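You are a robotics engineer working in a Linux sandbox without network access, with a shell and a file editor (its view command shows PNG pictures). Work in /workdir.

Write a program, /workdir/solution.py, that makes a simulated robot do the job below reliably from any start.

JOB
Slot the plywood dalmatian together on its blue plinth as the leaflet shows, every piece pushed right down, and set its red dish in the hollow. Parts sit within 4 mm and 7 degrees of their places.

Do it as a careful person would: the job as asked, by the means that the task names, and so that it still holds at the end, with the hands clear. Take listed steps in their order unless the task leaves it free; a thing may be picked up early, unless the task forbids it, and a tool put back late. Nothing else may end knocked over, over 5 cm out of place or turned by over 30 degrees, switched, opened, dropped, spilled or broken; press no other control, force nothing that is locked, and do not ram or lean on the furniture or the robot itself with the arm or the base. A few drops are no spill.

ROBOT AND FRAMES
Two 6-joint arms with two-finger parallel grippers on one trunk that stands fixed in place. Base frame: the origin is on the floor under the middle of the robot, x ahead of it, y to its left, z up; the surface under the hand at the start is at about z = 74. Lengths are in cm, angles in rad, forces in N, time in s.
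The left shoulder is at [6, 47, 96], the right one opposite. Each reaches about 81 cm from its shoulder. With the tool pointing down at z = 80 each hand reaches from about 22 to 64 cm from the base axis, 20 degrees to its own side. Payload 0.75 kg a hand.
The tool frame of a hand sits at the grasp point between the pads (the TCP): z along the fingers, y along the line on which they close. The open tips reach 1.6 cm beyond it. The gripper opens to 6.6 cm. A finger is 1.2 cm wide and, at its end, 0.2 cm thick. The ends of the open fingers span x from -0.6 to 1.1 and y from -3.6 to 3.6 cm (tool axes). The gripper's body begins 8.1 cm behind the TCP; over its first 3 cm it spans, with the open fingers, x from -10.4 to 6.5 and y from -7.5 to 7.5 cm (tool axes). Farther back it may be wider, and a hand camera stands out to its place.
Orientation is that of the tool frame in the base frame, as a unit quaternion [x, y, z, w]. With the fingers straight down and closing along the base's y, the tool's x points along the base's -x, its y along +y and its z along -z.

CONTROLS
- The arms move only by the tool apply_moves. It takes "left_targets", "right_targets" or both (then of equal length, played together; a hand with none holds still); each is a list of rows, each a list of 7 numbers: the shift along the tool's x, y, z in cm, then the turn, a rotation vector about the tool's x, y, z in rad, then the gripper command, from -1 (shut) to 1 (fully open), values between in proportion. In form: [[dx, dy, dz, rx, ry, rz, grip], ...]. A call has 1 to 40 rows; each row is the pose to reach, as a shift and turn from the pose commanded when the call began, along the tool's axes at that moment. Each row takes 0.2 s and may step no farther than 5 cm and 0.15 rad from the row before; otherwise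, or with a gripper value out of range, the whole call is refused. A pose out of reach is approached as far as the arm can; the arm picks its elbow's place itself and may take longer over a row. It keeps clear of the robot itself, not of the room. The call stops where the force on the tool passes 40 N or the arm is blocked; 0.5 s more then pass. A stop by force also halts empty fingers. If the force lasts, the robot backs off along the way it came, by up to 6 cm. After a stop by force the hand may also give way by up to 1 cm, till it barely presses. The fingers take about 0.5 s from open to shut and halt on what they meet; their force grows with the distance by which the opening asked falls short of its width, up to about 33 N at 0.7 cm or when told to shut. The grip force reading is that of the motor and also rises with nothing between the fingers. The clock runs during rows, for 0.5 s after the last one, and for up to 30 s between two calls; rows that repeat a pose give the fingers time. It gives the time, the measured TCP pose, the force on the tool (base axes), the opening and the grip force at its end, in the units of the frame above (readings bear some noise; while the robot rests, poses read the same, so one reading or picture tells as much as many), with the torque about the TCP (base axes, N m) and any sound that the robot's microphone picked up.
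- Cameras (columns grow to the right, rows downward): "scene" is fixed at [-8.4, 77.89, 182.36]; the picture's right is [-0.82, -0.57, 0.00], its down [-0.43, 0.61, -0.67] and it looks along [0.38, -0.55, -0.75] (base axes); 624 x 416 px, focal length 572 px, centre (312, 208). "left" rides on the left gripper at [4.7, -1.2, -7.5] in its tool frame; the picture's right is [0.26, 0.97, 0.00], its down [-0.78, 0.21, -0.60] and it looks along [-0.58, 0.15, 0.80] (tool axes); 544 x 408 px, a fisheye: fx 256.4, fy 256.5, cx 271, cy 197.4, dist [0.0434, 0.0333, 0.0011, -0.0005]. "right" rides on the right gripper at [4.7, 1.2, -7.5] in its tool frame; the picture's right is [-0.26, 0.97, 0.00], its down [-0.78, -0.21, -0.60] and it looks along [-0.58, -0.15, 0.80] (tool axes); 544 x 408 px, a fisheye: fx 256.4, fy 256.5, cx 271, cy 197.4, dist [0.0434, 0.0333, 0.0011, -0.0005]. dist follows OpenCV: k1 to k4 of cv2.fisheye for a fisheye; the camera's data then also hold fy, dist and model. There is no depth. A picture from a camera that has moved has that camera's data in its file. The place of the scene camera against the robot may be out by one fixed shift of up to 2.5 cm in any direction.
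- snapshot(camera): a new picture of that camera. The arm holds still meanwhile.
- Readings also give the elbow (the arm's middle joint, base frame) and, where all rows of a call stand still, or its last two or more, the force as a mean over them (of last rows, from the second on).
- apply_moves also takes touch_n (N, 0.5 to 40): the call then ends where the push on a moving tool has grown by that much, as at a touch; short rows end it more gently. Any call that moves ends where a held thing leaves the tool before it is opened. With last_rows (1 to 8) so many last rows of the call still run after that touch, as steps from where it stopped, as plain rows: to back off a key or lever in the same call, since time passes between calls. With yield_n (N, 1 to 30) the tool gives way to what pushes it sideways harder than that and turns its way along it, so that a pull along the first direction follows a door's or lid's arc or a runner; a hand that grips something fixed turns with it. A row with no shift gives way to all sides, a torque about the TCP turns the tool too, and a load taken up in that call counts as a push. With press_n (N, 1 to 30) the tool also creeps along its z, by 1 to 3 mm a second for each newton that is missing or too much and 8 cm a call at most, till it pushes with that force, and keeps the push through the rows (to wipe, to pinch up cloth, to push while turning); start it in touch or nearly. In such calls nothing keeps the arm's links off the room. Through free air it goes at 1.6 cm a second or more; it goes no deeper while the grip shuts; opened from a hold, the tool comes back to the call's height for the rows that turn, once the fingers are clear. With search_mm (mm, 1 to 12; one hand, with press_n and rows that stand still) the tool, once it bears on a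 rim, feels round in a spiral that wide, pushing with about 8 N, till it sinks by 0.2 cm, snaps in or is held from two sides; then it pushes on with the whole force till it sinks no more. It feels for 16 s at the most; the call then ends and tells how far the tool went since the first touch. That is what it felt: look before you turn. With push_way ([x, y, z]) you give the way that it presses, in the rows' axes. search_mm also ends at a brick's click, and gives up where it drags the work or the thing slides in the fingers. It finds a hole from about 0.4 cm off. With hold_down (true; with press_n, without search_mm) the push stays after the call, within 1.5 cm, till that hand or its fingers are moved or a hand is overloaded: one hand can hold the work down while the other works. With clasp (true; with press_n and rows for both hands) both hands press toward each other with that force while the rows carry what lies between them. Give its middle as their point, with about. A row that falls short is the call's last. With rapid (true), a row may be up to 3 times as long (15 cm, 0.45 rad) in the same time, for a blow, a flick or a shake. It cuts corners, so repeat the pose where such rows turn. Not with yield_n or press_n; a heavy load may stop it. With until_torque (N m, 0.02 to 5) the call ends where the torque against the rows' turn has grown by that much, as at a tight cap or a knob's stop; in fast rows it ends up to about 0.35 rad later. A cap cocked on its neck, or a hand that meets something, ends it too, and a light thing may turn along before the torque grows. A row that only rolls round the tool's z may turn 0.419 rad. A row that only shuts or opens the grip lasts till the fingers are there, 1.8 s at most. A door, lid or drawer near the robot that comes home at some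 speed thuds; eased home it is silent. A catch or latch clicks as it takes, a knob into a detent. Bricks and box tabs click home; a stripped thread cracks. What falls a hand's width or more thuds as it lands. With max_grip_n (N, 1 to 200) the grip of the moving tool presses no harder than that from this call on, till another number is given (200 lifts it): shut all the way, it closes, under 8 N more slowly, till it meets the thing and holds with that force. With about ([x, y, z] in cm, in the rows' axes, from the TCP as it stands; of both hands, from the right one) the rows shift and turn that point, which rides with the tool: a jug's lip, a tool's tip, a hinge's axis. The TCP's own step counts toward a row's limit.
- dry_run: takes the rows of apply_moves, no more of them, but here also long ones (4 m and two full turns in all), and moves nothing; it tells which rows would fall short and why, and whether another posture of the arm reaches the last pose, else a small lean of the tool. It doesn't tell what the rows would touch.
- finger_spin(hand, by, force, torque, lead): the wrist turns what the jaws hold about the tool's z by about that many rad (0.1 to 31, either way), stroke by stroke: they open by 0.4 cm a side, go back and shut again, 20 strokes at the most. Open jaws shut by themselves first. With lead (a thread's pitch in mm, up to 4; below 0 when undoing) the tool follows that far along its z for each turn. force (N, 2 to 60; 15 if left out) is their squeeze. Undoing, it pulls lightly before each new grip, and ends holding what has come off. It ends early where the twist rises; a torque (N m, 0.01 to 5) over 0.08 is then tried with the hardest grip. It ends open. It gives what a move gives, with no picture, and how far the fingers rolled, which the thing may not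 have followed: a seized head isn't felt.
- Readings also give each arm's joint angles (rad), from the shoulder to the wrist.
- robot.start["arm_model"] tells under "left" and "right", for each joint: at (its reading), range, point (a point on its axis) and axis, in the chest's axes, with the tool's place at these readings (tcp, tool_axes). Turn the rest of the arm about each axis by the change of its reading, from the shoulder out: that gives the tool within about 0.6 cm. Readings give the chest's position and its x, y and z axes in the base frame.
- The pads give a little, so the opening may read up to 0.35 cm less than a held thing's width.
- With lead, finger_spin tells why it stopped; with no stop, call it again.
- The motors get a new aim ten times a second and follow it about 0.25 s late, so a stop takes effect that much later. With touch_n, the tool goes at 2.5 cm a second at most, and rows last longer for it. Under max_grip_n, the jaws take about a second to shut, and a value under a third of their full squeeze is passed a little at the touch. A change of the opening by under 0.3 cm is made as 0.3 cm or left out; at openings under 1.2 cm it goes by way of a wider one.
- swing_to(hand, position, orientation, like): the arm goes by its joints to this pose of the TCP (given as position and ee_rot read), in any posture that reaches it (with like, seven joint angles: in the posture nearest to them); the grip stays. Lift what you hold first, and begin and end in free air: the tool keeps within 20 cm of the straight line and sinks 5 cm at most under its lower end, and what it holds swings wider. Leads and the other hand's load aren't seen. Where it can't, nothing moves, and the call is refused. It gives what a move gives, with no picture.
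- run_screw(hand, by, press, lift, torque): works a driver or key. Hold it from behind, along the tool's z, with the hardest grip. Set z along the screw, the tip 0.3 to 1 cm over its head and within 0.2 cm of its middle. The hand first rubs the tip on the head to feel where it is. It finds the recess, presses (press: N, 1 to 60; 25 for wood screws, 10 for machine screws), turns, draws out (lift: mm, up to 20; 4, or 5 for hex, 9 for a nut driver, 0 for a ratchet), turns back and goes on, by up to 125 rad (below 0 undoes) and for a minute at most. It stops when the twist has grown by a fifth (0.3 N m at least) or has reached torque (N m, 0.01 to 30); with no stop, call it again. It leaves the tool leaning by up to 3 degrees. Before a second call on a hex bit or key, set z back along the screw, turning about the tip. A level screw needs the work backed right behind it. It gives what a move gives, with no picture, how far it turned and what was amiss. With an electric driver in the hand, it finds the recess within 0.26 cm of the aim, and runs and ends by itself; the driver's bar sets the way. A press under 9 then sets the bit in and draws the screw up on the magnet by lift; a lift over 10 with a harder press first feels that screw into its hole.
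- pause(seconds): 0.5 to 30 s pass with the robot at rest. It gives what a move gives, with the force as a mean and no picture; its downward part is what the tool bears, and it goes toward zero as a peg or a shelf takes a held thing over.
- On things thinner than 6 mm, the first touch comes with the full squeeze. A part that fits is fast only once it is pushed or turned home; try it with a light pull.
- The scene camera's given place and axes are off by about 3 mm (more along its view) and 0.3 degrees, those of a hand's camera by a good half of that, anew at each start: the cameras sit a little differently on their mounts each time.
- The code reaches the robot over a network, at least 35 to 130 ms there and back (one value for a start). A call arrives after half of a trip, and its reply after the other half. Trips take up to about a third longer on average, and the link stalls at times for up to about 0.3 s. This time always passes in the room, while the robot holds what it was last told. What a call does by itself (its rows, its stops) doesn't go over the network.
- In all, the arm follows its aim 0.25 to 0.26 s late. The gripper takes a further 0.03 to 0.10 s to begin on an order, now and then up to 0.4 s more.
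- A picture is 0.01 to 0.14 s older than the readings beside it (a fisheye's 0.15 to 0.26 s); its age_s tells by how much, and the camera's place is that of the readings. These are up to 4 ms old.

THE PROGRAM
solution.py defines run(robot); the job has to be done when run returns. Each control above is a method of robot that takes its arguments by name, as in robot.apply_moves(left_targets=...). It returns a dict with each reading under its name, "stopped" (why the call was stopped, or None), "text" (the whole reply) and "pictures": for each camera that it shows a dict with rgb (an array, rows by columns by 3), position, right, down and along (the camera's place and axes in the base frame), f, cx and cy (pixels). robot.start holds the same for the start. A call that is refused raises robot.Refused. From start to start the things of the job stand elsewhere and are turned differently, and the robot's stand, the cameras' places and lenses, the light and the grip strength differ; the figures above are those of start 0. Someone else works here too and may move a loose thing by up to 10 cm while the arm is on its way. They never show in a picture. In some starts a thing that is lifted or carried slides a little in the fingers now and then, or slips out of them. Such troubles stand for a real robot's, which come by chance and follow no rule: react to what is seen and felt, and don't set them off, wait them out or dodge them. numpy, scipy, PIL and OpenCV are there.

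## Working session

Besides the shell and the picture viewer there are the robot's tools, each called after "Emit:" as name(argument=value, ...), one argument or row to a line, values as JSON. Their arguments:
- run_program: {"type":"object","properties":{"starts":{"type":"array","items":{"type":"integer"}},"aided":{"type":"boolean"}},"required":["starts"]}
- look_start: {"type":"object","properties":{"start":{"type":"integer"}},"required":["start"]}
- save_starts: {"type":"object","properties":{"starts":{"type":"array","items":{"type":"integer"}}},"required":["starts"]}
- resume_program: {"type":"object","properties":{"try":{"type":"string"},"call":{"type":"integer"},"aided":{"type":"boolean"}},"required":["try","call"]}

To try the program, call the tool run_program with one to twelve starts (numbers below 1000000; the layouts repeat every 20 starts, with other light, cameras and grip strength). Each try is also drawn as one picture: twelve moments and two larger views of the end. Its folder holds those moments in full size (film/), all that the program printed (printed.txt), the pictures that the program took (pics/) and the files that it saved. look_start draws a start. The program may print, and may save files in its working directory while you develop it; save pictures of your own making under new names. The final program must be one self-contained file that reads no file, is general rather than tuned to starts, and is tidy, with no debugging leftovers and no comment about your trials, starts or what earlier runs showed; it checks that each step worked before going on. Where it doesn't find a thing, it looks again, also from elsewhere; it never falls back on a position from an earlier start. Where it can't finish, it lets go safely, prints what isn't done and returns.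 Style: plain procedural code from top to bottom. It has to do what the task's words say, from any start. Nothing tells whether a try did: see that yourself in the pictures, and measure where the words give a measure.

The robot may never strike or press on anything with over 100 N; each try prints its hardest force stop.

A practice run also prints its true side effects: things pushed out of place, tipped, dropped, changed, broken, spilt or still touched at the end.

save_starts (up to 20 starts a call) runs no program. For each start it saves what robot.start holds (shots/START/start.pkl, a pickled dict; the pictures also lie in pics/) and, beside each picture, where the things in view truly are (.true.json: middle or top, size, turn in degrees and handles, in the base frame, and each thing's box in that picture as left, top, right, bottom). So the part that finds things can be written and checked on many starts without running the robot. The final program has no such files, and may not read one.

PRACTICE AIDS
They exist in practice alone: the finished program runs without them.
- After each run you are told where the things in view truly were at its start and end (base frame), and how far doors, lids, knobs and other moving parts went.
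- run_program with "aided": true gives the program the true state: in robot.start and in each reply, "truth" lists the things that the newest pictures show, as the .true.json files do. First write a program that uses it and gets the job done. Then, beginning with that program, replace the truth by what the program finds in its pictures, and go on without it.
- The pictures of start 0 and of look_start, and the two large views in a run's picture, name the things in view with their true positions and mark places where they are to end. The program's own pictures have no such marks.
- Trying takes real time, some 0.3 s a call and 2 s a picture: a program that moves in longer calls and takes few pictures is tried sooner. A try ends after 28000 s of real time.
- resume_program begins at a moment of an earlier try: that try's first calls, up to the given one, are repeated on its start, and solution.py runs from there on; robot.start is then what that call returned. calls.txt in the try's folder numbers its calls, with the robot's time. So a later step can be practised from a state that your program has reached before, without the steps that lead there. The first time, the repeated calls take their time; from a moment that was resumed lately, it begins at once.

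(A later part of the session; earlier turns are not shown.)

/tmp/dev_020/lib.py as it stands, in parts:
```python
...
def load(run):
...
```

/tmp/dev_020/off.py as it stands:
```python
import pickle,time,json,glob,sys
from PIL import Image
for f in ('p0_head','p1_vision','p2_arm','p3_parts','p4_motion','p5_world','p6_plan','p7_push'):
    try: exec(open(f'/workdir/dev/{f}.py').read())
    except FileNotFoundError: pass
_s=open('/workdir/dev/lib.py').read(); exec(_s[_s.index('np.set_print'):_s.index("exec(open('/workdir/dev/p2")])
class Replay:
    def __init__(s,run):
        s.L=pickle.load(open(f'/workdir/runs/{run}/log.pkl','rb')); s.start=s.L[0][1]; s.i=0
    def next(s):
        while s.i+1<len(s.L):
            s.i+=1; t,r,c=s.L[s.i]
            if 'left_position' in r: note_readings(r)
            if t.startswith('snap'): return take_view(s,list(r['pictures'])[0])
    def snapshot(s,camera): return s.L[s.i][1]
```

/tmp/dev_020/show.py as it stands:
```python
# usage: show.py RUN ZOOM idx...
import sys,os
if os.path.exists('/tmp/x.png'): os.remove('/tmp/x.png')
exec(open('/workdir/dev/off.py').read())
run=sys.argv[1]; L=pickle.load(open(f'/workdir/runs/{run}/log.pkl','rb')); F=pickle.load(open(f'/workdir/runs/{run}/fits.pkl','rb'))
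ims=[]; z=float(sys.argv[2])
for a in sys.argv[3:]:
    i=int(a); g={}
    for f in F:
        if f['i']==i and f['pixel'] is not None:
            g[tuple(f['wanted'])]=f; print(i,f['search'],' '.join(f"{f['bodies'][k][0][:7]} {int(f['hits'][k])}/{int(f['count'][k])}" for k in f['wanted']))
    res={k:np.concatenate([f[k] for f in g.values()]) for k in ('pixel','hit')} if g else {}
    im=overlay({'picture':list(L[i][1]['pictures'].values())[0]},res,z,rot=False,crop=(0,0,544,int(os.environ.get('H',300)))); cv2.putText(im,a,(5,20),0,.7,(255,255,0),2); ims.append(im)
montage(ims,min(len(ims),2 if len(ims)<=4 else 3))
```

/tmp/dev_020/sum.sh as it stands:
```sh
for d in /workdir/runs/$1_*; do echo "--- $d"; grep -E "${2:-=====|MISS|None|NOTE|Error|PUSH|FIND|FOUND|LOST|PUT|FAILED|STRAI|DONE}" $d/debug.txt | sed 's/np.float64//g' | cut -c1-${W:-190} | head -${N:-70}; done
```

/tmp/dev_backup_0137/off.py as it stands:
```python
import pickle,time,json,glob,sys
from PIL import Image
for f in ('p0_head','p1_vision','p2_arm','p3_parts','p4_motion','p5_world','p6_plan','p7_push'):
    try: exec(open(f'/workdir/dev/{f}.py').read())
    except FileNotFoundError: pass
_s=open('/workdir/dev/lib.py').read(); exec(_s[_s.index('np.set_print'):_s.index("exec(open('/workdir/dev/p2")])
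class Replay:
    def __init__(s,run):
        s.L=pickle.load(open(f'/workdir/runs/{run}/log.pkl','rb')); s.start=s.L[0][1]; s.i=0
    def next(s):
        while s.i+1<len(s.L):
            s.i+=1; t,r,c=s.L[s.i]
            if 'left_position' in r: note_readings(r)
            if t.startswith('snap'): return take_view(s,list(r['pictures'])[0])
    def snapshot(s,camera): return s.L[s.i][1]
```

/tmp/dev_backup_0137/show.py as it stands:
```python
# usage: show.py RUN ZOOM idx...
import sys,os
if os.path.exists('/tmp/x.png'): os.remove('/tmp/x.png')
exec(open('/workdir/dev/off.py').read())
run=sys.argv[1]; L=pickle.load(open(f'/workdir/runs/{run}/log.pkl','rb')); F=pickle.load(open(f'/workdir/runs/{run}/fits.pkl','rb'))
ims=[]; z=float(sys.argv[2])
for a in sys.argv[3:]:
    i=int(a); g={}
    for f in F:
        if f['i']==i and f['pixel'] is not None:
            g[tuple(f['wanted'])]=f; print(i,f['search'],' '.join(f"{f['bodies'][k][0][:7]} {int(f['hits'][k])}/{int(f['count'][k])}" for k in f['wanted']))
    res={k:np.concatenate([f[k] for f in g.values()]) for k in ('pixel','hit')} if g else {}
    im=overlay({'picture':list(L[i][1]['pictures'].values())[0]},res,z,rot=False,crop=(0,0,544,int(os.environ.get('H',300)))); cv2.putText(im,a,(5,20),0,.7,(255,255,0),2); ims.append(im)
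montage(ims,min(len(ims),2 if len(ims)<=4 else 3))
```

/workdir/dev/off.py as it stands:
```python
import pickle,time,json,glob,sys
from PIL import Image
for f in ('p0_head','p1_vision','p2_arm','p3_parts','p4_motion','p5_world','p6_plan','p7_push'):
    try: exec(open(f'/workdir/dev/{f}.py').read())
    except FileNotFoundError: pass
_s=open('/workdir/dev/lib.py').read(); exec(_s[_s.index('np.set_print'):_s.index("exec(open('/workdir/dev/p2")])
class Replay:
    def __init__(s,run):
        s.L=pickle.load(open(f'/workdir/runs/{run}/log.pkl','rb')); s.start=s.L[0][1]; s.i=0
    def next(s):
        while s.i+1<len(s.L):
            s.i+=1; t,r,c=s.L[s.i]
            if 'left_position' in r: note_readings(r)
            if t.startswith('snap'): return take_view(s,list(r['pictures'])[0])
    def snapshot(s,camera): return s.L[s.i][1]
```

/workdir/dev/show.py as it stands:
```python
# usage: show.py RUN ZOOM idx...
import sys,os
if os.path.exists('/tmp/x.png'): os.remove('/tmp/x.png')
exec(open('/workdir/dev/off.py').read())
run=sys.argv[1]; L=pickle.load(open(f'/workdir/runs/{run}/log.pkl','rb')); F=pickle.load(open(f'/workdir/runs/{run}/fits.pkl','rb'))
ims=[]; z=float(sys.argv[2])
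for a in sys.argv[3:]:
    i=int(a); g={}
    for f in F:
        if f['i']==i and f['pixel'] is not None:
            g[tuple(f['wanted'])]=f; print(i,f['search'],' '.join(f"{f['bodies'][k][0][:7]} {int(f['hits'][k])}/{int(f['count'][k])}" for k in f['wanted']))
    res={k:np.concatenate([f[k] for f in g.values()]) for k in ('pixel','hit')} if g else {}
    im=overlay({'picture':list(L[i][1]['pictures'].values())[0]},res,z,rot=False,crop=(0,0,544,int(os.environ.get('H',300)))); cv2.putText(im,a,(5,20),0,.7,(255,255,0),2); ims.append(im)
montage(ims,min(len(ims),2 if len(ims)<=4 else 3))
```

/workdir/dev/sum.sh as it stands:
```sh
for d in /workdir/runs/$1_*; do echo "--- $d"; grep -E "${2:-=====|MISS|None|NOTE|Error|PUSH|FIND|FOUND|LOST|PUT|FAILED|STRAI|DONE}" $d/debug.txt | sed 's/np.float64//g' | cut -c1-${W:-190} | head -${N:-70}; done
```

```bash
cd /workdir; N=60 W=170 sh dev/sum.sh 021 "MISS|None|NOTE|Error|FIND|LOST|PUT|FAILED|STRAI|DONE|NO GRASP|drop" | grep -v "held #"
```

```text
--- /workdir/runs/021_start0
FIND plinth [ 34.82   2.94 108.93]
MISS 1.61
MISS 2.00
drop [[-0.01 -0.01  0.78]] 522
NOTE 526 None ['heard: thud']
NOTE 528 None ['heard: thud']
NOTE 568 None ['heard: thud']
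FAILED ears None
--- /workdir/runs/021_start10
FIND plinth [ 37.27   2.23 369.06]
FIND plinth [ 36.79   2.15 357.96]
FIND plinth [ 36.56   0.67 364.3 ]
MISS 0.66
MISS 0.75
MISS 0.72
MISS 0.78
MISS 0.71
MISS 0.80
MISS 0.74
MISS 0.70
MISS 0.78
MISS 0.85
MISS 0.68
MISS 0.77
FIND plinth [ 37.7   -0.16 369.86]
MISS 0.74
MISS 0.74
MISS 0.78
MISS 0.84
MISS 2.99
MISS 3.05
MISS 2.55
MISS 2.90
drop [[ 0.03 -0.08  0.67]] 705
NOTE 705 None ['heard: thud']
NOTE 706 None ['heard: thud, thud']
rack #721 None None None
FIND right rack [ 43.5  -19.73 269.82]
FAILED bone None
--- /workdir/runs/021_start12
  dog None #290
FIND plinth [ 39.86  -2.54 268.39]
  dog None #296
FIND plinth [ 39.5   -2.67 268.1 ]
  dog None #302
FIND plinth [ 39.47  -2.71 268.04]
PUT BACK dish
  dog None #325
FIND plinth [ 39.52  -2.77 268.09]
MISS 0.67
  dog None #344
FIND plinth [ 39.47  -2.73 268.05]
MISS 0.51
  dog None #363
FIND plinth [ 39.5   -2.69 268.02]
PUT BACK dish
===== backbone None 949.40 467
FAILED backbone right rack
--- /workdir/runs/021_start13
MISS 1.88
MISS 1.95
MISS 1.91
MISS 1.95
MISS 1.87
MISS 1.77
MISS 1.79
MISS 1.88
MISS 1.60
MISS 1.88
MISS 1.56
MISS 3.72
MISS 2.06
MISS 1.74
MISS 1.56
drop [[ 0.09 -0.07  0.8 ]] 651
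NOTE 679 None ['heard: thud']
NOTE 680 None ['heard: thud']
placed #681 None None None
FIND plinth [ 32.78  -2.39 364.72]
placed #692 None None None
FIND plinth [ 33.23  -2.63 364.6 ]
NOTE 698 None ['left hand out of reach, approached as far as the arm can: row 18 (row 18: the arm is stretched; short by 0.6 cm and 0.035 rad)']
placed #723 None None None
FIND plinth [ 32.88  -2.45 364.48]
placed #736 None None None
FIND plinth [ 33.12  -2.37 364.38]
placed #772 None None None
FIND plinth [ 33.12  -2.37 364.38]
placed #784 None None None
FIND plinth [ 33.45  -2.27 363.79]
NOTE 803 None ['left hand out of reach, approached as far as the arm can: row 12 (row 12: joint 5 at its end (1 is at the shoulder); short by 1.8 cm and 0.017 rad)']
rack #822 None None None
FIND left rack [ 37.17  41.68 270.11]
rack #827 None None None
FIND left rack [ 36.99  41.65 270.26]
FAILED ears None
--- /workdir/runs/021_start14
FAILED rump None
--- /workdir/runs/021_start16
FIND plinth [ 48.22   2.4  133.09]
FIND plinth [38.28 -0.26 67.27]
MISS 1.09
drop [[-0.06  0.    0.66]] 561
ALL DONE 1179.00
--- /workdir/runs/021_start18
drop [[-0.02 -0.49  0.36]] 461
STRAIGHTEN bone [ 0.37  0.   -0.11 -1.47  3.21 -5.65]
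drop [[ 0.07 -0.05  0.66]] 480
STRAIGHTEN bone [ 0.34  0.   -0.12 -1.69  5.2  -4.95]
drop [[ 0.03 -0.07  0.72]] 500
STRAIGHTEN bone [ 0.29  0.   -0.09 -0.92  5.58 -4.13]
drop [[0.01 0.04 0.95]] 515
ALL DONE 1017.10
--- /workdir/runs/021_start4
FIND plinth [ 39.84   7.43 313.94]
MISS 3.36
MISS 1.86
MISS 3.08
MISS 3.13
MISS 3.09
MISS 3.08
MISS 2.07
drop [[ 0.02 -0.04  0.79]] 536
ALL DONE 1086.40
--- /workdir/runs/021_start6
FIND plinth [28.32  1.71 96.22]
MISS 2.76
MISS 2.80
MISS 0.82
drop [[0.11 0.09 0.76]] 560
NOTE 566 stopped in row 4 (right hand): the force on the tool passed its limit at 65 N (the readings are from after the stop); the commanded pose is now the measured one 
FIND plinth [29.45  2.38 90.37]
NOTE 568 None ['heard: thud, thud']
ALL DONE 1170.90
--- /workdir/runs/021_start7
MISS 0.62
FAILED tail None
--- /workdir/runs/021_start8
MISS 3.36
MISS 1.62
MISS 1.48
MISS 1.59
MISS 1.81
STRAIGHTEN large rib a [-0.01  0.02  0.04  0.09 -4.84 -0.48]
drop [[-0.04  0.05  0.6 ]] 492
ALL DONE 988.80
--- /workdir/runs/021_start9
PUT BACK dish
NOTE 95 stopped in row 7 (right hand): the force on the tool passed its limit at 40 N (the readings are from after the stop); the commanded pose is now the measured one [
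MISS 1.54
MISS 2.72
NOTE 108 stopped in row 7 (right hand): the force on the tool passed its limit at 40 N (the readings are from after the stop); the commanded pose is now the measured one 
NOTE 111 stopped in row 7 (right hand): the force on the tool passed its limit at 40 N (the readings are from after the stop); the commanded pose is now the measured one 
MISS 3.80
MISS 3.78
MISS 3.78
MISS 3.83
MISS 3.83
MISS 3.79
MISS 3.79
MISS 3.79
MISS 3.80
MISS 3.78
FIND right rack [ 41.1  -21.69 264.63]
NOTE 182 None ['right hand out of reach, approached as far as the arm can: row 7 (row 7: joint 5 at its end (1 is at the shoulder); short by 1.0 cm and 0.0 rad)']
NOTE 184 None ['right hand out of reach, approached as far as the arm can: row 2 (row 2: joint 5 at its end (1 is at the shoulder); short by 2.2 cm and 0.0 rad)']
NOTE 186 None ['right hand out of reach, approached as far as the arm can: row 2 (row 2: joint 5 at its end (1 is at the shoulder); short by 2.1 cm and 0.0 rad)']
NOTE 188 None ['right hand out of reach, approached as far as the arm can: row 2 (row 2: joint 5 at its end (1 is at the shoulder); short by 2.1 cm and 0.0 rad)']
NOTE 190 None ['right hand out of reach, approached as far as the arm can: row 2 (row 2: joint 5 at its end (1 is at the shoulder); short by 2.0 cm and 0.017 rad)']
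NOTE 192 None ['right hand out of reach, approached as far as the arm can: row 2 (row 2: joint 5 at its end (1 is at the shoulder); short by 2.0 cm and 0.0 rad)']
NOTE 194 None ['right hand out of reach, approached as far as the arm can: row 2 (row 2: joint 5 at its end (1 is at the shoulder); short by 1.8 cm and 0.0 rad)']
NOTE 196 None ['right hand out of reach, approached as far as the arm can: row 2 (row 2: joint 5 at its end (1 is at the shoulder); short by 1.9 cm and 0.0 rad)']
```

```bash
cd /workdir; grep -A60 "##### tail" runs/021_start7/debug.txt | cut -c1-200; echo; grep -A80 "##### rump" runs/021_start14/debug.txt | cut -c1-200
```

```text
##### tail 391
===== tail (30, 9.4, array([0.76, 4.95, 0.  ])) 759.80 392
   refit tail 0.45 1 0.44 [ 0.    0.   -0.    0.04  0.05  0.01]
   refit tail 0.45 3 0.44 [-0.02  0.01 -0.01  0.52  0.37  0.08]
rack #394 [166/233 s8 d[0.07 0.04 0.03 0.41 0.44 0.66]] 0.45 False
   refit tail 0.48 1 0.49 [-0.02 -0.    0.   -0.07  0.02  0.08]
   refit tail 0.48 3 0.46 [-0.01 -0.    0.   -0.06  0.19  0.26]
rack #396 [188/233 s1 d[0.08 0.05 0.04 0.44 0.46 0.66]] 0.48 False
   refit tail 0.48 1 0.46 [-0.01 -0.   -0.    0.05  0.04  0.03]
   refit tail 0.48 3 0.48 [-0.02  0.01 -0.01  0.12  0.26  0.07]
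rack #398 [170/228 s1 d[0.08 0.05 0.04 0.36 0.44 0.66]] 0.48 False
   refit tail 0.10 1 0.14 [ 0.    0.02  0.   -0.08  0.03 -0.03]
   refit tail 0.10 3 0.10 [ 0.08  0.54 -0.13 -3.22  5.09 -0.6 ]
placed #401 [152/237 s2 d[0.04 0.04 0.04 0.8  1.49 0.6 ]] 0.10 [ 0.02 -0.01 -0.05 -0.18 -0.3  -0.02]
   refit tail 0.06 1 0.09 [ 0.    0.02 -0.   -0.02  0.01 -0.01]
   refit tail 0.06 3 0.10 [-0.01  0.01  0.02 -0.85 -1.43  0.02]
placed #403 [131/210 s1 d[0.04 0.04 0.04 0.8  1.49 0.6 ]] 0.06 [ 0.02  0.04 -0.04 -0.1  -0.17 -0.04]
   refit tail 0.10 1 0.11 [ 0.01  0.03 -0.01 -0.12 -0.18 -0.03]
   refit tail 0.10 3 0.06 [-0.01 -0.13 -0.14 -0.91  2.59 -0.29]
placed #405 [149/242 s1 d[0.04 0.04 0.04 0.8  1.49 0.6 ]] 0.10 [ 0.03 -0.   -0.05 -0.09 -0.65 -0.01]
   refit tail 0.45 1 0.43 [-0.    0.   -0.    0.02  0.01 -0.01]
   refit tail 0.45 3 0.47 [-0.03  0.   -0.    0.06  0.07  0.15]
rack #408 [165/224 s0 d[0.07 0.05 0.03 0.39 0.43 0.66]] 0.45 False
   refit tail 0.54 1 0.49 [ 0.01  0.   -0.    0.01  0.04 -0.03]
   refit tail 0.54 3 0.52 [-0.   -0.   -0.    0.11  0.28  0.02]
rack #410 [188/224 s1 d[0.07 0.05 0.04 0.44 0.46 0.67]] 0.54 False
   refit tail 0.48 1 0.48 [-0.01 -0.   -0.01  0.14  0.02  0.05]
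   refit tail 0.48 3 0.54 [-0.03 -0.   -0.01  0.12  0.11  0.31]
rack #412 [168/224 s1 d[0.08 0.05 0.04 0.41 0.42 0.67]] 0.48 False
FAILED tail None

##### rump 341
===== rump (25, 13.1, array([-1.29,  4.79,  0.  ])) 652.40 342
rack #344 [177/190 s1 d[0.09 0.05 0.03 0.42 0.3  0.69]] 0.86 False
at grip [-0.07 -0.07  0.15  0.34  0.08  0.75]
opening 0.30
  held #350 [41/46 s0 d[0.07 0.02 0.1  0.3  1.32 0.42]] 1 0.88 [-0.05 -0.01 -0.04 -0.06 -0.09 -0.23]
  held #352 [45/50 s0 d[0.08 0.02 0.1  0.33 1.35 0.44]] 1 0.90 [-0.01  0.    0.01 -0.12 -0.1   0.01]
  dog #352 [991/1049 s1 d[0.04 0.04 0.04 0.8  1.49 0.6 ]] [[ 0.03 -0.06 -0.05]] [[ 0.05 -0.07  4.44]] [0.94]
  held #354 [46/52 s0 d[0.08 0.02 0.1  0.3  1.36 0.43]] 1 0.88 [ 0.    0.    0.   -0.05 -0.04  0.05]
  dog #354 [1002/1069 s1 d[0.04 0.04 0.04 0.8  1.49 0.6 ]] [[ 0.01 -0.07 -0.05]] [[ 0.02 -0.05  3.66]] [0.95]
settled 3.55 [[0.01 0.02 3.66]] 355
down 2.83 [[0.08 0.07 2.84]] [1.5, -1.7, 2.5]
down 2.10 [[0.18 0.04 2.08]] [0.6, -0.9, 1.7]
  held #357 [38/47 s0 d[0.08 0.02 0.1  0.38 1.4  0.45]] 1 0.79 [ 0.    0.    0.   -0.02 -0.01  0.05]
  dog #357 [961/1040 s2 d[0.04 0.04 0.04 0.8  1.49 0.6 ]] [[ 0.1  -0.06 -0.03]] [[ 0.13 -0.05  2.07]] [0.96]
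settled 2.10 [[0.03 0.01 2.07]] 358
down 1.40 [[-0.19 -0.02  1.43]] [1.1, -1.0, 2.1]
down 0.70 [[ 0.36 -0.01  1.07]] [2.2, -2.4, 3.6]
down 0.17 [[ 0.54 -0.16  0.97]] [1.6, -0.9, 5.5]
press [[ 1.05 -0.17  0.72]] [-0.7, 2.2, 9.3]
relaxed [[0.51 0.04 1.01]] [-0.1, 0.8, 2.1]
   refit rump 0.09 1 0.10 [ 0.    0.01  0.02  0.27  0.23 -0.01]
   refit rump 0.09 3 0.04 [-0.03  0.09  0.32  1.7   5.26  0.15]
placed #369 [891/1155 s1 d[0.04 0.04 0.04 0.8  1.49 0.6 ]] 0.09 [-0.02  0.02  0.1   0.15  0.17 -0.09]
   refit rump 0.05 1 0.05 [ 0.    0.01  0.04  0.24  0.39 -0.04]
   refit rump 0.05 3 0.03 [-0.01 -0.02 -0.11 -1.69  4.52  0.24]
placed #371 [895/1185 s1 d[0.04 0.04 0.04 0.8  1.49 0.6 ]] 0.05 [-0.01 -0.01  0.02  0.23  0.26 -0.02]
   refit rump 0.03 1 0.04 [ 0.    0.    0.02  0.34  0.21 -0.05]
   refit rump 0.03 3 0.04 [-0.05 -0.    0.3   2.66 10.15  0.26]
placed #373 [901/1164 s1 d[0.04 0.04 0.04 0.8  1.49 0.6 ]] 0.03 [-0.    0.    0.05 -0.1   0.21  0.03]
   refit rump 0.06 1 0.03 [ 0.   -0.    0.02  0.12 -0.07 -0.04]
   refit rump 0.06 3 0.04 [-0.1  -0.16  0.39  2.32 11.28  1.17]
placed #374 [920/1173 s2 d[0.04 0.04 0.04 0.8  1.49 0.6 ]] 0.06 [-0.01  0.    0.02  0.35 -0.26 -0.03]
   refit rump 0.03 1 0.04 [ 0.    0.02  0.02  0.11 -0.   -0.06]
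   refit rump 0.03 3 0.05 [-0.07 -0.36 -0.19  0.55 -7.73 -0.04]
placed #376 [931/1239 s2 d[0.04 0.04 0.04 0.8  1.49 0.6 ]] 0.03 [-0.    0.03  0.02  0.14  0.18 -0.1 ]
   refit rump 0.03 1 0.03 [ 0.   -0.    0.03  0.37 -0.03 -0.06]
   refit rump 0.03 3 0.04 [-0.22 -1.26 -0.19  0.9  -5.32  0.63]
placed #378 [852/1127 s2 d[0.04 0.04 0.04 0.8  1.49 0.6 ]] 0.03 [-0.   -0.02  0.03  0.04  0.17  0.02]
   refit rump 0.13 1 0.14 [ 0.    0.    0.   -0.03  0.02  0.  ]
   refit rump 0.13 3 0.35 [ 0.   -0.   -0.    3.48  0.23  0.01]
rack #380 [111/193 s3 d[0.1  0.05 0.04 0.74 0.47 0.7 ]] 0.13 False
   refit rump 0.10 1 0.11 [ 0.    0.    0.    0.03  0.01 -0.  ]
   refit rump 0.10 3 0.39 [ 0.01  0.    0.    4.11  0.1  -0.02]
rack #382 [114/194 s1 d[0.1  0.05 0.04 0.74 0.48 0.7 ]] 0.10 False
   refit rump 0.12 1 0.11 [ 0.   -0.    0.    0.03  0.02 -0.  ]
   refit rump 0.12 3 0.29 [-0.01 -0.   -0.01  3.69  0.11 -0.  ]
rack #384 [111/194 s0 d[0.1  0.05 0.04 0.95 0.47 0.7 ]] 0.12 False
FAILED rump None
```

```bash
cd /workdir; H=330 python3 dev/show.py 021_start7 1.5 394 396; cp /tmp/x.png /tmp/a.png;  H=330 python3 dev/show.py 021_start14 1.5 357 369; python3 -c "
from PIL import Image
a,b=Image.open('/tmp/a.png'),Image.open('/tmp/x.png'); m=Image.new('RGB',(a.width,a.height+b.height)); m.paste(a,(0,0)); m.paste(b,(0,a.height)); m.save('/tmp/x.png')"; python3 - <<'E'
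import pickle,numpy as np
L=pickle.load(open('/workdir/runs/021_start14/log.pkl','rb'))
for i,(t,r,c) in enumerate(L):
    if 354<=i<=370:
        d=[x for x in r.get('truth',[]) if 'rump' in x['name']]
        print(i,t,r.get('clock'),r.get('left_position'),r.get('left_force'),r.get('left_gripper_width'),d and (d[0]['centre'],d[0]['tilt']),r.get('stopped'))
E
```

```text
394 True rack 112/112 head 1/8 tail 44/98 bone 8/14
394 True tail 43/97
394 True tail 44/99
396 False rack 147/147 head 0/0 tail 41/86 bone 0/0
396 True tail 42/86
396 True tail 38/83
357 False rump 38/47
357 False plinth 51/51 hind le 140/150 front l 5/5 large r 23/44 small r 122/124 large r 139/165 large r 177/189 small r 125/127 backbon 175/183 collar 0/0 dish 0/0
369 False plinth 49/49 hind le 100/139 front l 0/9 rump 8/95 large r 63/78 small r 130/131 large r 139/152 large r 171/175 small r 119/124 backbon 107/195 collar 2/3 dish 0/0
369 True rump 8/92
369 True rump 3/98
354 snap  None None None None ([46.8, 0.3, 89.2], 0) None
355 apply_moves 685.8 [45.75, 1.13, 89.36] [1.5, -1.7, 2.5] 0.3 ([46.8, 0.3, 88.4], 0) None
356 apply_moves 687.1 [45.82, 1.12, 88.6] [0.6, -0.9, 1.7] 0.3 ([46.9, 0.3, 87.6], 0) None
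357 snap  None None None None ([46.9, 0.3, 87.6], 0) None
358 apply_moves 688.8 [45.6, 1.01, 87.95] [1.1, -1.0, 2.1] 0.3 ([46.7, 0.2, 87.0], 0) None
359 apply_moves 690.6 [46.04, 1.21, 87.55] [2.2, -2.4, 3.6] 0.3 ([47.2, 0.4, 86.6], 1) None
360 apply_moves 692.3 [46.21, 1.12, 87.43] [1.6, -0.9, 5.5] 0.3 ([47.4, 0.4, 86.5], 1) None
361 apply_moves 694.6 [46.51, 1.29, 87.17] [-0.7, 2.2, 9.3] 0.3 ([47.8, 0.5, 86.2], 2) None
362 apply_moves 696.9 [46.41, 1.43, 87.32] [-2.6, 4.9, 5.0] 0.3 ([47.6, 0.6, 86.3], 1) None
363 apply_moves 698.7 [46.08, 1.35, 87.45] [6.0, -6.5, 2.2] 0.3 ([47.3, 0.6, 86.5], 1) None
364 apply_moves 700.2 [46.06, 1.36, 87.47] [-3.2, 3.7, 2.0] 0.3 ([47.2, 0.6, 86.5], 1) None
365 apply_moves 701.8 [46.08, 1.36, 87.49] [0.1, 1.0, 3.1] 0.3 ([47.3, 0.6, 86.5], 1) None
366 apply_moves 703.2 [46.05, 1.33, 87.5] [-0.1, 0.8, 2.1] 0.3 ([47.2, 0.5, 86.5], 1) None
367 apply_moves 704.1 [45.98, 1.32, 87.44] [-0.9, 0.7, 1.5] 2.0 ([46.8, 0.3, 86.7], 14) None
368 apply_moves 706.5 [45.93, 1.52, 90.87] [-0.2, 1.4, -3.2] 2.0 ([46.3, 0.1, 86.1], 58) None
369 snap  None None None None ([46.3, 0.1, 86.1], 58) None
370 apply_moves 708.9 [45.86, 1.59, 92.06] [6.7, -5.7, 0.0] 2.41 ([46.3, 0.1, 86.1], 58) None
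```

View /tmp/x.png

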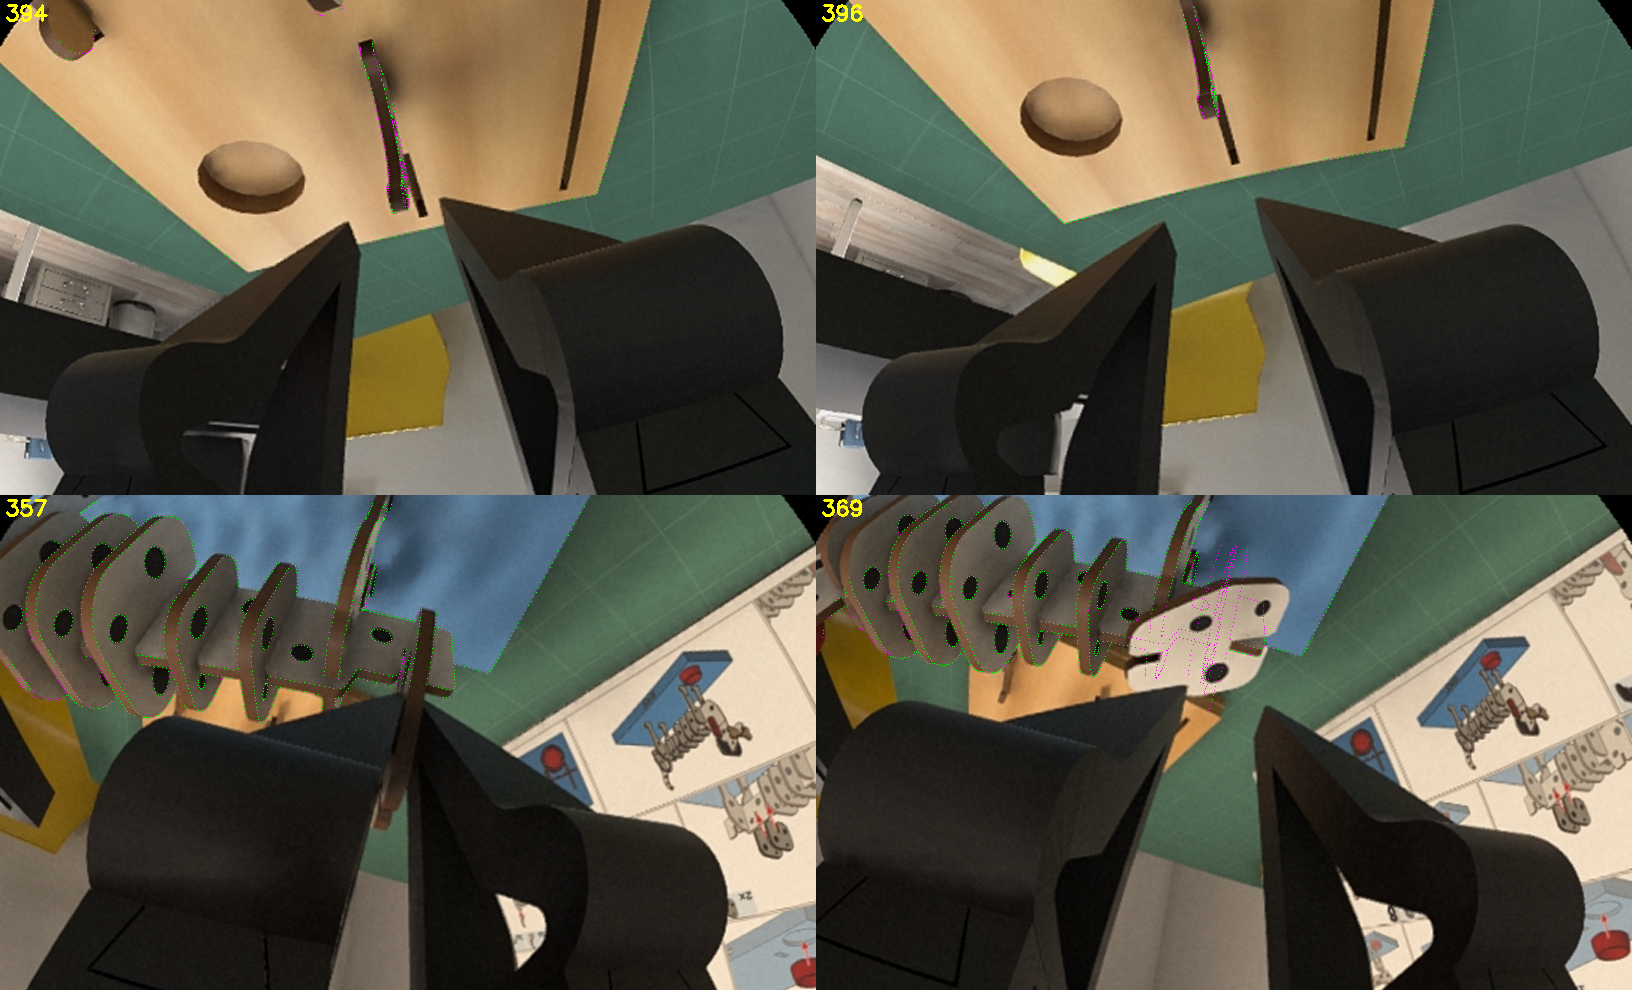

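```bash
cd /workdir; grep -v shove runs/021_start12/debug.txt | cut -c1-200 | head -120; H=408 python3 dev/show.py 021_start12 1.4 290 296 325 344
```

```text
survey [[ 52.96   3.17 211.92]
 [ 53.77  36.5  270.37]
 [ 56.76 -24.63 267.98]] 34.00 72.50
##### dish 18
PUSH 33 right ((0, 6.5, 90), np.float64(7.5)) [8] [ 53.11   3.3  212.19] [-0.  -7.5  0. ] [-0.14 -7.61  0.37] [1.33]
PUSH 48 left ((7, -6.5, -90), np.float64(3.0)) [0] [ 49.13   9.92 212.68] [-0.22  2.99  8.6 ] [-0.43  3.07 10.41] [2.38]
PUSH 58 left ((4.5, -6.5, -90), np.float64(1.5)) [0] [ 51.17   7.52 223.  ] [-0.04  1.5   2.97] [-0.09  1.74  3.27] [2.91]
PUSH 68 left ((13.3, -6.5, -90), np.float64(1.5)) [0] [ 52.45   6.29 226.35] [-0.08  1.5   6.4 ] [-0.16  1.78  7.51] [1.24]
PUSH 78 left ((13.3, -6.5, -90), np.float64(1.5)) [0] [ 53.92   5.14 233.77] [-0.08  1.5   6.4 ] [-0.11  1.83  7.46] [-0.05]
PUSH 99 right ((10, 6.5, 90), np.float64(6.0)) [24] [ 55.57   4.13 241.5 ] [ -1.14  -5.85 -22.05] [ -2.14  -5.93 -23.56] [1.93]
PUSH 109 left ((4.5, -6.5, -90), np.float64(1.5)) [0] [ 51.41   8.74 217.88] [-0.04  1.5   2.97] [-0.17  1.79  4.04] [2.89]
PUSH 122 left ((-15, 0, 180), np.float64(4.5)) [23] [ 52.75   7.41 221.67] [ 4.5 -0.   0. ] [ 4.12  0.29 -0.37] [3.8]
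PUSH 139 right ((-2, 6.5, 90), np.float64(3.0)) [8] [ 49.97   4.4  221.57] [ 0.07 -3.    2.75] [ 0.06 -2.65  2.9 ] [2.4]
PUSH 149 right ((13.3, -6.5, -90), np.float64(1.5)) [1] [ 48.28   6.42 224.65] [-0.08  1.5   6.4 ] [-0.26  1.92  8.61] [1.52]
PUSH 162 left ((-15, -2.6, 180), np.float64(1.5)) [22] [ 49.8    5.19 233.12] [1.5  0.02 1.4 ] [0.71 0.03 0.45] [1.43]
PUSH 173 left ((-15, -2.6, 180), np.float64(3.0)) [23] [ 49.32   4.62 233.25] [3.   0.07 2.79] [2.69 0.17 1.61] [1.06]
PUSH 187 right ((0, 6.5, 90), np.float64(1.5)) [21] [ 47.99   2.23 235.12] [-0.  -1.5  0. ] [-0.06 -0.06 -0.42] [0.98]
PUSH 199 right ((2, 6.5, 90), np.float64(3.0)) [21] [ 47.92   2.34 234.69] [-0.07 -3.   -2.75] [-0.15 -1.63 -1.97] [1.91]
PUSH 219 left ((-15, -5.2, 180), np.float64(6.0)) [4] [ 46.64   3.35 232.7 ] [ 5.97  0.55 10.6 ] [7.54 0.56 9.21] [-0.78]
PUSH 231 right ((15, 5.2, 0), np.float64(3.0)) [0] [ 42.58  -3.03 242.17] [-3.   -0.14  5.3 ] [-3.54 -0.08  5.85] [0.7]
PUSH 246 left ((-13.3, 6.5, 90), np.float64(4.5)) [23] [ 44.25   0.17 248.01] [ 0.75 -4.42 19.19] [ 0.11 -2.43  9.27] [1.3]
PUSH 258 left ((-4.5, 6.5, 90), np.float64(1.5)) [23] [ 42.03   0.94 257.28] [ 0.04 -1.5   2.97] [-0.13 -0.69  2.32] [1.43]
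PUSH 268 left ((-15, -2.6, 180), np.float64(3.0)) [0] [ 41.36   0.98 259.95] [3.   0.07 2.79] [3.64 0.27 3.19] [0.6]
PUSH 279 left ((-10, 6.5, 90), np.float64(1.5)) [7] [ 41.04  -2.77 262.86] [ 0.07 -1.5   5.51] [-0.04 -1.22  5.51] [0.96]
===== dish (30, 17.6, array([-0.08, -0.43,  1.95])) 563.40 280
rack #283 [487/624 s3 d[0.03 0.05 0.04 0.52 0.51 0.2 ]] 0.84 False
at grip [-0.06  0.16 -0.   -0.19 -0.26 -0.07]
opening 4.19
  held #288 [93/133 s0 d[0.02 0.03 0.04 0.81 0.57 0.49]] 8 0.69 [ 0.02 -0.02  0.05  1.67 -0.38 -0.04]
  held #290 [117/146 s0 d[0.01 0.01 0.03 0.59 0.36 0.49]] 1 0.79 [-0.   -0.03 -0.    0.66  0.09  0.09]
  dog None #290
FIND plinth [ 39.86  -2.54 268.39]
FOUND #292 [ 39.55  -2.76 268.12]
  held #294 [115/147 s0 d[0.01 0.01 0.03 0.58 0.37 0.49]] 1 0.77 [-0.01  0.02 -0.02  0.26  0.28  0.15]
  dog #294 [72/114 s11 d[0.02 0.02 0.05 0.28 0.34 0.21]] [] [[-0.37 -0.23  1.51 -0.34 -0.28  1.55 -0.3  -0.25  1.59 -0.33 -0.21  1.55]] []
  held #296 [84/143 s0 d[0.02 0.02 0.04 0.57 0.35 0.49]] 8 0.58 [-0.   -0.04  0.02  0.08  0.27  0.14]
  dog None #296
FIND plinth [ 39.5   -2.67 268.1 ]
FOUND #298 [ 39.54  -2.76 268.05]
  held #300 [118/145 s0 d[0.02 0.02 0.03 0.6  0.31 0.49]] 1 0.80 [ 0.03  0.02 -0.01  0.12 -0.24 -0.1 ]
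  dog #300 [68/115 s8 d[0.02 0.02 0.05 0.31 0.33 0.23]] [] [[0.12 0.13 1.84 0.13 0.12 1.83 0.13 0.13 1.83 0.13 0.13 1.84]] []
  held #302 [93/145 s0 d[0.02 0.01 0.04 0.57 0.33 0.49]] 8 0.63 [-0.04 -0.02  0.01 -0.09  0.41  0.18]
  dog None #302
FIND plinth [ 39.47  -2.71 268.04]
FOUND #304 [ 39.49  -2.76 268.08]
PUT BACK dish
  held #306 [103/135 s0 d[0.02 0.01 0.04 0.56 0.32 0.49]] 1 0.75 [ 0.03  0.02 -0.01  0.2  -0.45 -0.19]
  dog #306 [232/308 s2 d[0.01 0.03 0.02 0.17 0.12 0.09]] [] [[0.25 0.12 1.92 0.3  0.16 1.93 0.25 0.21 1.93 0.21 0.16 1.93]] []
  held #308 [78/102 s0 d[0.04 0.02 0.07 0.68 0.54 0.49]] 1 0.75 [-0.02  0.01  0.    0.21  1.02  0.49]
  dog #308 [238/299 s3 d[0.01 0.03 0.02 0.21 0.1  0.08]] [] [[-0.02  0.1   0.95 -0.04  0.08  1.   -0.02  0.06  0.99 -0.    0.08  0.95]] []
settled 0.65 [[-0.02 -0.01  0.45 -0.04 -0.03  0.46 -0.02 -0.05  0.47  0.   -0.03  0.45]] 310
  held #311 [97/108 s0 d[0.03 0.02 0.07 0.59 0.51 0.49]] 1 0.89 [-0.01 -0.02  0.01  1.11 -0.1   0.07]
down 0.00 [[-0.06 -0.04 -0.   -0.07 -0.05  0.04 -0.06 -0.06  0.   -0.04 -0.05 -0.04]] [-3.3, -2.7, 3.2]
press [[-0.08  0.03 -0.13 -0.08  0.03 -0.11 -0.08  0.04 -0.12 -0.09  0.03 -0.14]] [-9.8, -5.5, 10.2]
relaxed [[-0.06 -0.03 -0.   -0.04 -0.01  0.   -0.06  0.02  0.01 -0.08 -0.    0.  ]] [-1.7, -1.6, -1.2]
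===== dish (30, 19.1, array([ 0.08, -0.43,  1.95])) 656.10 316
rack #316 [452/560 s3 d[0.03 0.05 0.05 0.58 0.62 0.2 ]] 0.94 False
at grip [-0.12 -0.26 -0.06 -0.03 -0.3   0.38]
opening 4.29
  held #323 [99/146 s0 d[0.02 0.02 0.04 0.62 0.4  0.49]] 8 0.67 [ 0.06  0.03  0.11  1.4  -0.59 -0.46]
  held #325 [116/154 s0 d[0.02 0.01 0.03 0.59 0.34 0.49]] 1 0.74 [-0.01 -0.03  0.    0.15  0.45  0.21]
  dog None #325
FIND plinth [ 39.52  -2.77 268.09]
FOUND #327 [ 39.52  -2.81 268.01]
  held #329 [115/155 s0 d[0.02 0.01 0.03 0.55 0.36 0.49]] 1 0.73 [-0.    0.01 -0.01  0.04  0.11  0.05]
  dog #329 [71/113 s6 d[0.03 0.03 0.05 0.33 0.37 0.29]] [] [[-0.22 -0.27  1.55 -0.22 -0.3   1.57 -0.19 -0.29  1.59 -0.2  -0.27  1.57]] []
  held #331 [114/152 s0 d[0.02 0.01 0.04 0.58 0.33 0.49]] 3 0.72 [ 0.   -0.03  0.01  0.02  0.34  0.16]
  dog #331 [63/109 s6 d[0.02 0.03 0.06 0.33 0.36 0.3 ]] [] [[0.27 0.15 0.82 0.27 0.14 0.8  0.27 0.14 0.83 0.27 0.15 0.84]] []
settled 0.95 [[-0.05  0.1   0.8  -0.05  0.11  0.81 -0.06  0.1   0.8  -0.05  0.1   0.79]] 335
  held #336 [94/151 s0 d[0.03 0.01 0.06 0.56 0.4  0.49]] 8 0.59 [ 0.02 -0.07  0.04 -0.37 -0.05  0.  ]
down 0.47 [[0.02 0.11 0.77 0.02 0.12 0.78 0.02 0.12 0.76 0.02 0.11 0.76]] [0.0, -0.6, 1.5]
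  held #338 [86/115 s0 d[0.04 0.01 0.07 0.58 0.48 0.49]] 1 0.74 [ 0.    0.01 -0.    0.04 -0.09 -0.05]
down -0.12 [[-0.16  0.28  0.54 -0.17  0.29  0.56 -0.17  0.29  0.51 -0.17  0.28  0.49]] [0.7, -0.1, 4.5]
  held #340 [95/115 s0 d[0.04 0.02 0.07 0.62 0.45 0.49]] 1 0.82 [ 0.   -0.    0.02 -0.14 -0.13 -0.05]
down 0.00 [[-0.19  0.28  0.53 -0.19  0.31  0.56 -0.22  0.3   0.52 -0.21  0.28  0.49]] [3.3, 3.0, 3.1]
  held #342 [95/114 s0 d[0.04 0.01 0.08 0.62 0.61 0.49]] 3 0.80 [ 0.04 -0.03  0.08  3.51 -0.63 -0.65]
down -0.34 [[-0.12  0.22  0.55 -0.12  0.23  0.67 -0.14  0.23  0.5  -0.14  0.22  0.37]] [1.0, -0.2, 4.7]
MISS 0.67
  held #344 [134/149 s0 d[0.01 0.02 0.03 0.62 0.37 0.49]] 3 0.87 [ 0.01  0.05 -0.05  3.85  1.04  0.03]
  dog None #344
FIND plinth [ 39.47  -2.73 268.05]
FOUND #346 [ 39.52  -2.8  267.99]
  held #348 [105/147 s0 d[0.02 0.01 0.04 0.54 0.35 0.49]] 8 0.70 [-0.02 -0.01 -0.01  0.28 -0.17 -0.08]
  dog #348 [64/102 s7 d[0.03 0.02 0.07 0.34 0.37 0.21]] [] [[-0.09 -0.22  1.67 -0.09 -0.22  1.66 -0.09 -0.22  1.65 -0.09 -0.22  1.66]] []
  held #350 [99/146 s0 d[0.02 0.01 0.03 0.55 0.34 0.49]] 8 0.67 [-0.01 -0.    0.   -0.06  0.14  0.06]
  dog #350 [62/99 s5 d[0.03 0.02 0.06 0.34 0.36 0.27]] [] [[0.22 0.17 0.8  0.23 0.16 0.79 0.24 0.16 0.79 0.24 0.18 0.81]] []
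settled 0.95 [[-0.07  0.09  0.93 -0.07  0.1   0.94 -0.08  0.1   0.94 -0.08  0.08  0.93]] 354
  held #355 [102/147 s0 d[0.02 0.01 0.04 0.56 0.38 0.49]] 8 0.68 [ 0.   -0.01  0.01 -0.11 -0.03 -0.01]
down 0.47 [[-0.19  0.24  0.9  -0.2   0.25  0.91 -0.21  0.25  0.89 -0.2   0.24  0.88]] [1.1, 0.7, 2.1]
  held #357 [92/109 s0 d[0.04 0.02 0.1  0.74 0.92 0.49]] 3 0.81 [ 0.01 -0.05  0.08  5.63  1.1  -0.11]
down 0.01 [[-0.09  0.    0.37 -0.08 -0.01  0.61 -0.08 -0.    0.44 -0.1   0.01  0.2 ]] [-2.6, -5.3, 3.3]
  held #359 [81/109 s0 d[0.03 0.02 0.06 0.7  0.65 0.49]] 1 0.73 [-0.01  0.   -0.02  0.49  0.18  0.01]
down 0.00 [[-0.27  0.19  0.52 -0.26  0.17  0.56 -0.24  0.18  0.53 -0.25  0.2   0.48]] [-6.2, -10.2, 2.1]
  held #361 [83/110 s0 d[0.03 0.01 0.06 0.62 0.61 0.49]] 1 0.75 [-0.01  0.04 -0.01 -1.19  0.38  0.17]
down -0.34 [[-0.44  0.31  0.49 -0.43  0.31  0.51 -0.43  0.31  0.51 -0.43  0.32  0.5 ]] [-4.8, -8.8, 6.1]
MISS 0.51
  held #363 [97/138 s0 d[0.02 0.02 0.03 0.69 0.36 0.49]] 8 0.67 [-0.01 -0.14  0.12 -1.5   0.11  0.11]
  dog None #363
FIND plinth [ 39.5   -2.69 268.02]
FOUND #365 [ 39.48  -2.77 268.05]
PUT BACK dish
  held #367 [106/143 s0 d[0.02 0.01 0.04 0.6  0.45 0.49]] 8 0.71 [ 0.01  0.19 -0.14  1.81 -0.35 -0.2 ]
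  dog #367 [349/428 s3 d[0.01 0.02 0.01 0.1  0.1  0.05]] [] [[-0.24  0.25  1.98 -0.23  0.25  2.06 -0.24  0.26  2.02 -0.25  0.26  1.94]] []
  held #369 [98/109 s0 d[0.03 0.02 0.06 0.64 0.62 0.49]] 1 0.89 [-0.02  0.05  0.03  0.16  0.98  0.25]
  dog #369 [363/457 s5 d[0.01 0.02 0.01 0.13 0.1  0.05]] [] [[-0.21  0.1   1.05 -0.22  0.09  1.11 -0.21  0.09  1.12 -0.21  0.09  1.06]] []
settled 0.65 [[-0.01  0.02  0.43 -0.    0.03  0.42 -0.01  0.03  0.42 -0.01  0.03  0.42]] 372
  held #373 [94/108 s0 d[0.03 0.02 0.06 0.62 0.62 0.49]] 1 0.86 [-0.    0.    0.01  0.55  0.04 -0.01]
down 0.00 [[-0.03 -0.08 -0.01 -0.02 -0.08 -0.   -0.03 -0.08 -0.02 -0.03 -0.08 -0.03]] [-0.3, -1.1, 5.3]
press [[-0.05  0.02 -0.08 -0.05  0.02 -0.07 -0.05  0.03 -0.09 -0.06  0.02 -0.1 ]] [-6.4, -3.6, 11.7]
relaxed [[-0.    0.02 -0.07 -0.    0.02 -0.06 -0.    0.02 -0.07 -0.    0.02 -0.07]] [0.5, 1.1, -1.9]
===== dish (30, 17.7, array([-0.08, -0.43,  1.95])) 775.00 378
rack #378 [635/753 s6 d[0.02 0.05 0.06 0.75 0.79 0.2 ]] 0.94 False
at grip [ 0.03  0.09 -0.09 -0.45 -0.33 -0.28]
opening 4.32
  held #384 [104/144 s0 d[0.02 0.02 0.04 0.69 0.58 0.49]] 8 0.72 [-0.02  0.03  0.11  2.24 -0.14  0.13]
  held #386 [135/156 s0 d[0.01 0.01 0.03 0.6  0.36 0.49]] 1 0.86 [-0.01 -0.02  0.    0.77  0.08  0.1 ]
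  dog #386 [62/100 s4 d[0.02 0.02 0.05 0.26 0.33 0.25]] [] [[0.46 0.39 1.05 0.46 0.4  1.01 0.45 0.4  1.03 0.45 0.39 1.07]] []
  held #388 [96/153 s0 d[0.03 0.01 0.06 0.58 0.41 0.49]] 8 0.60 [-0.01 -0.06  0.03  0.21  0.3   0.16]
  dog #388 [65/110 s4 d[0.02 0.03 0.05 0.33 0.36 0.24]] [] [[ 0.07 -0.04  1.11  0.08 -0.06  1.1   0.1  -0.05  1.11  0.09 -0.03  1.11]] []
settled 0.95 [[0.02 0.05 1.11 0.03 0.04 1.11 0.03 0.05 1.11 0.03 0.05 1.11]] 390
290 False dish 117/146
290 False plinth 62/109
290 True plinth 64/112
290 True plinth 71/120
296 False dish 84/143
296 True dish 85/141
296 True dish 84/140
296 False plinth 59/112
296 True plinth 58/112
296 True plinth 58/112
325 False dish 116/154
325 False plinth 56/112
325 True plinth 63/111
325 True plinth 63/110
344 False dish 101/149
344 True dish 134/149
344 False plinth 67/125
344 True plinth 62/124
344 True plinth 60/124
```

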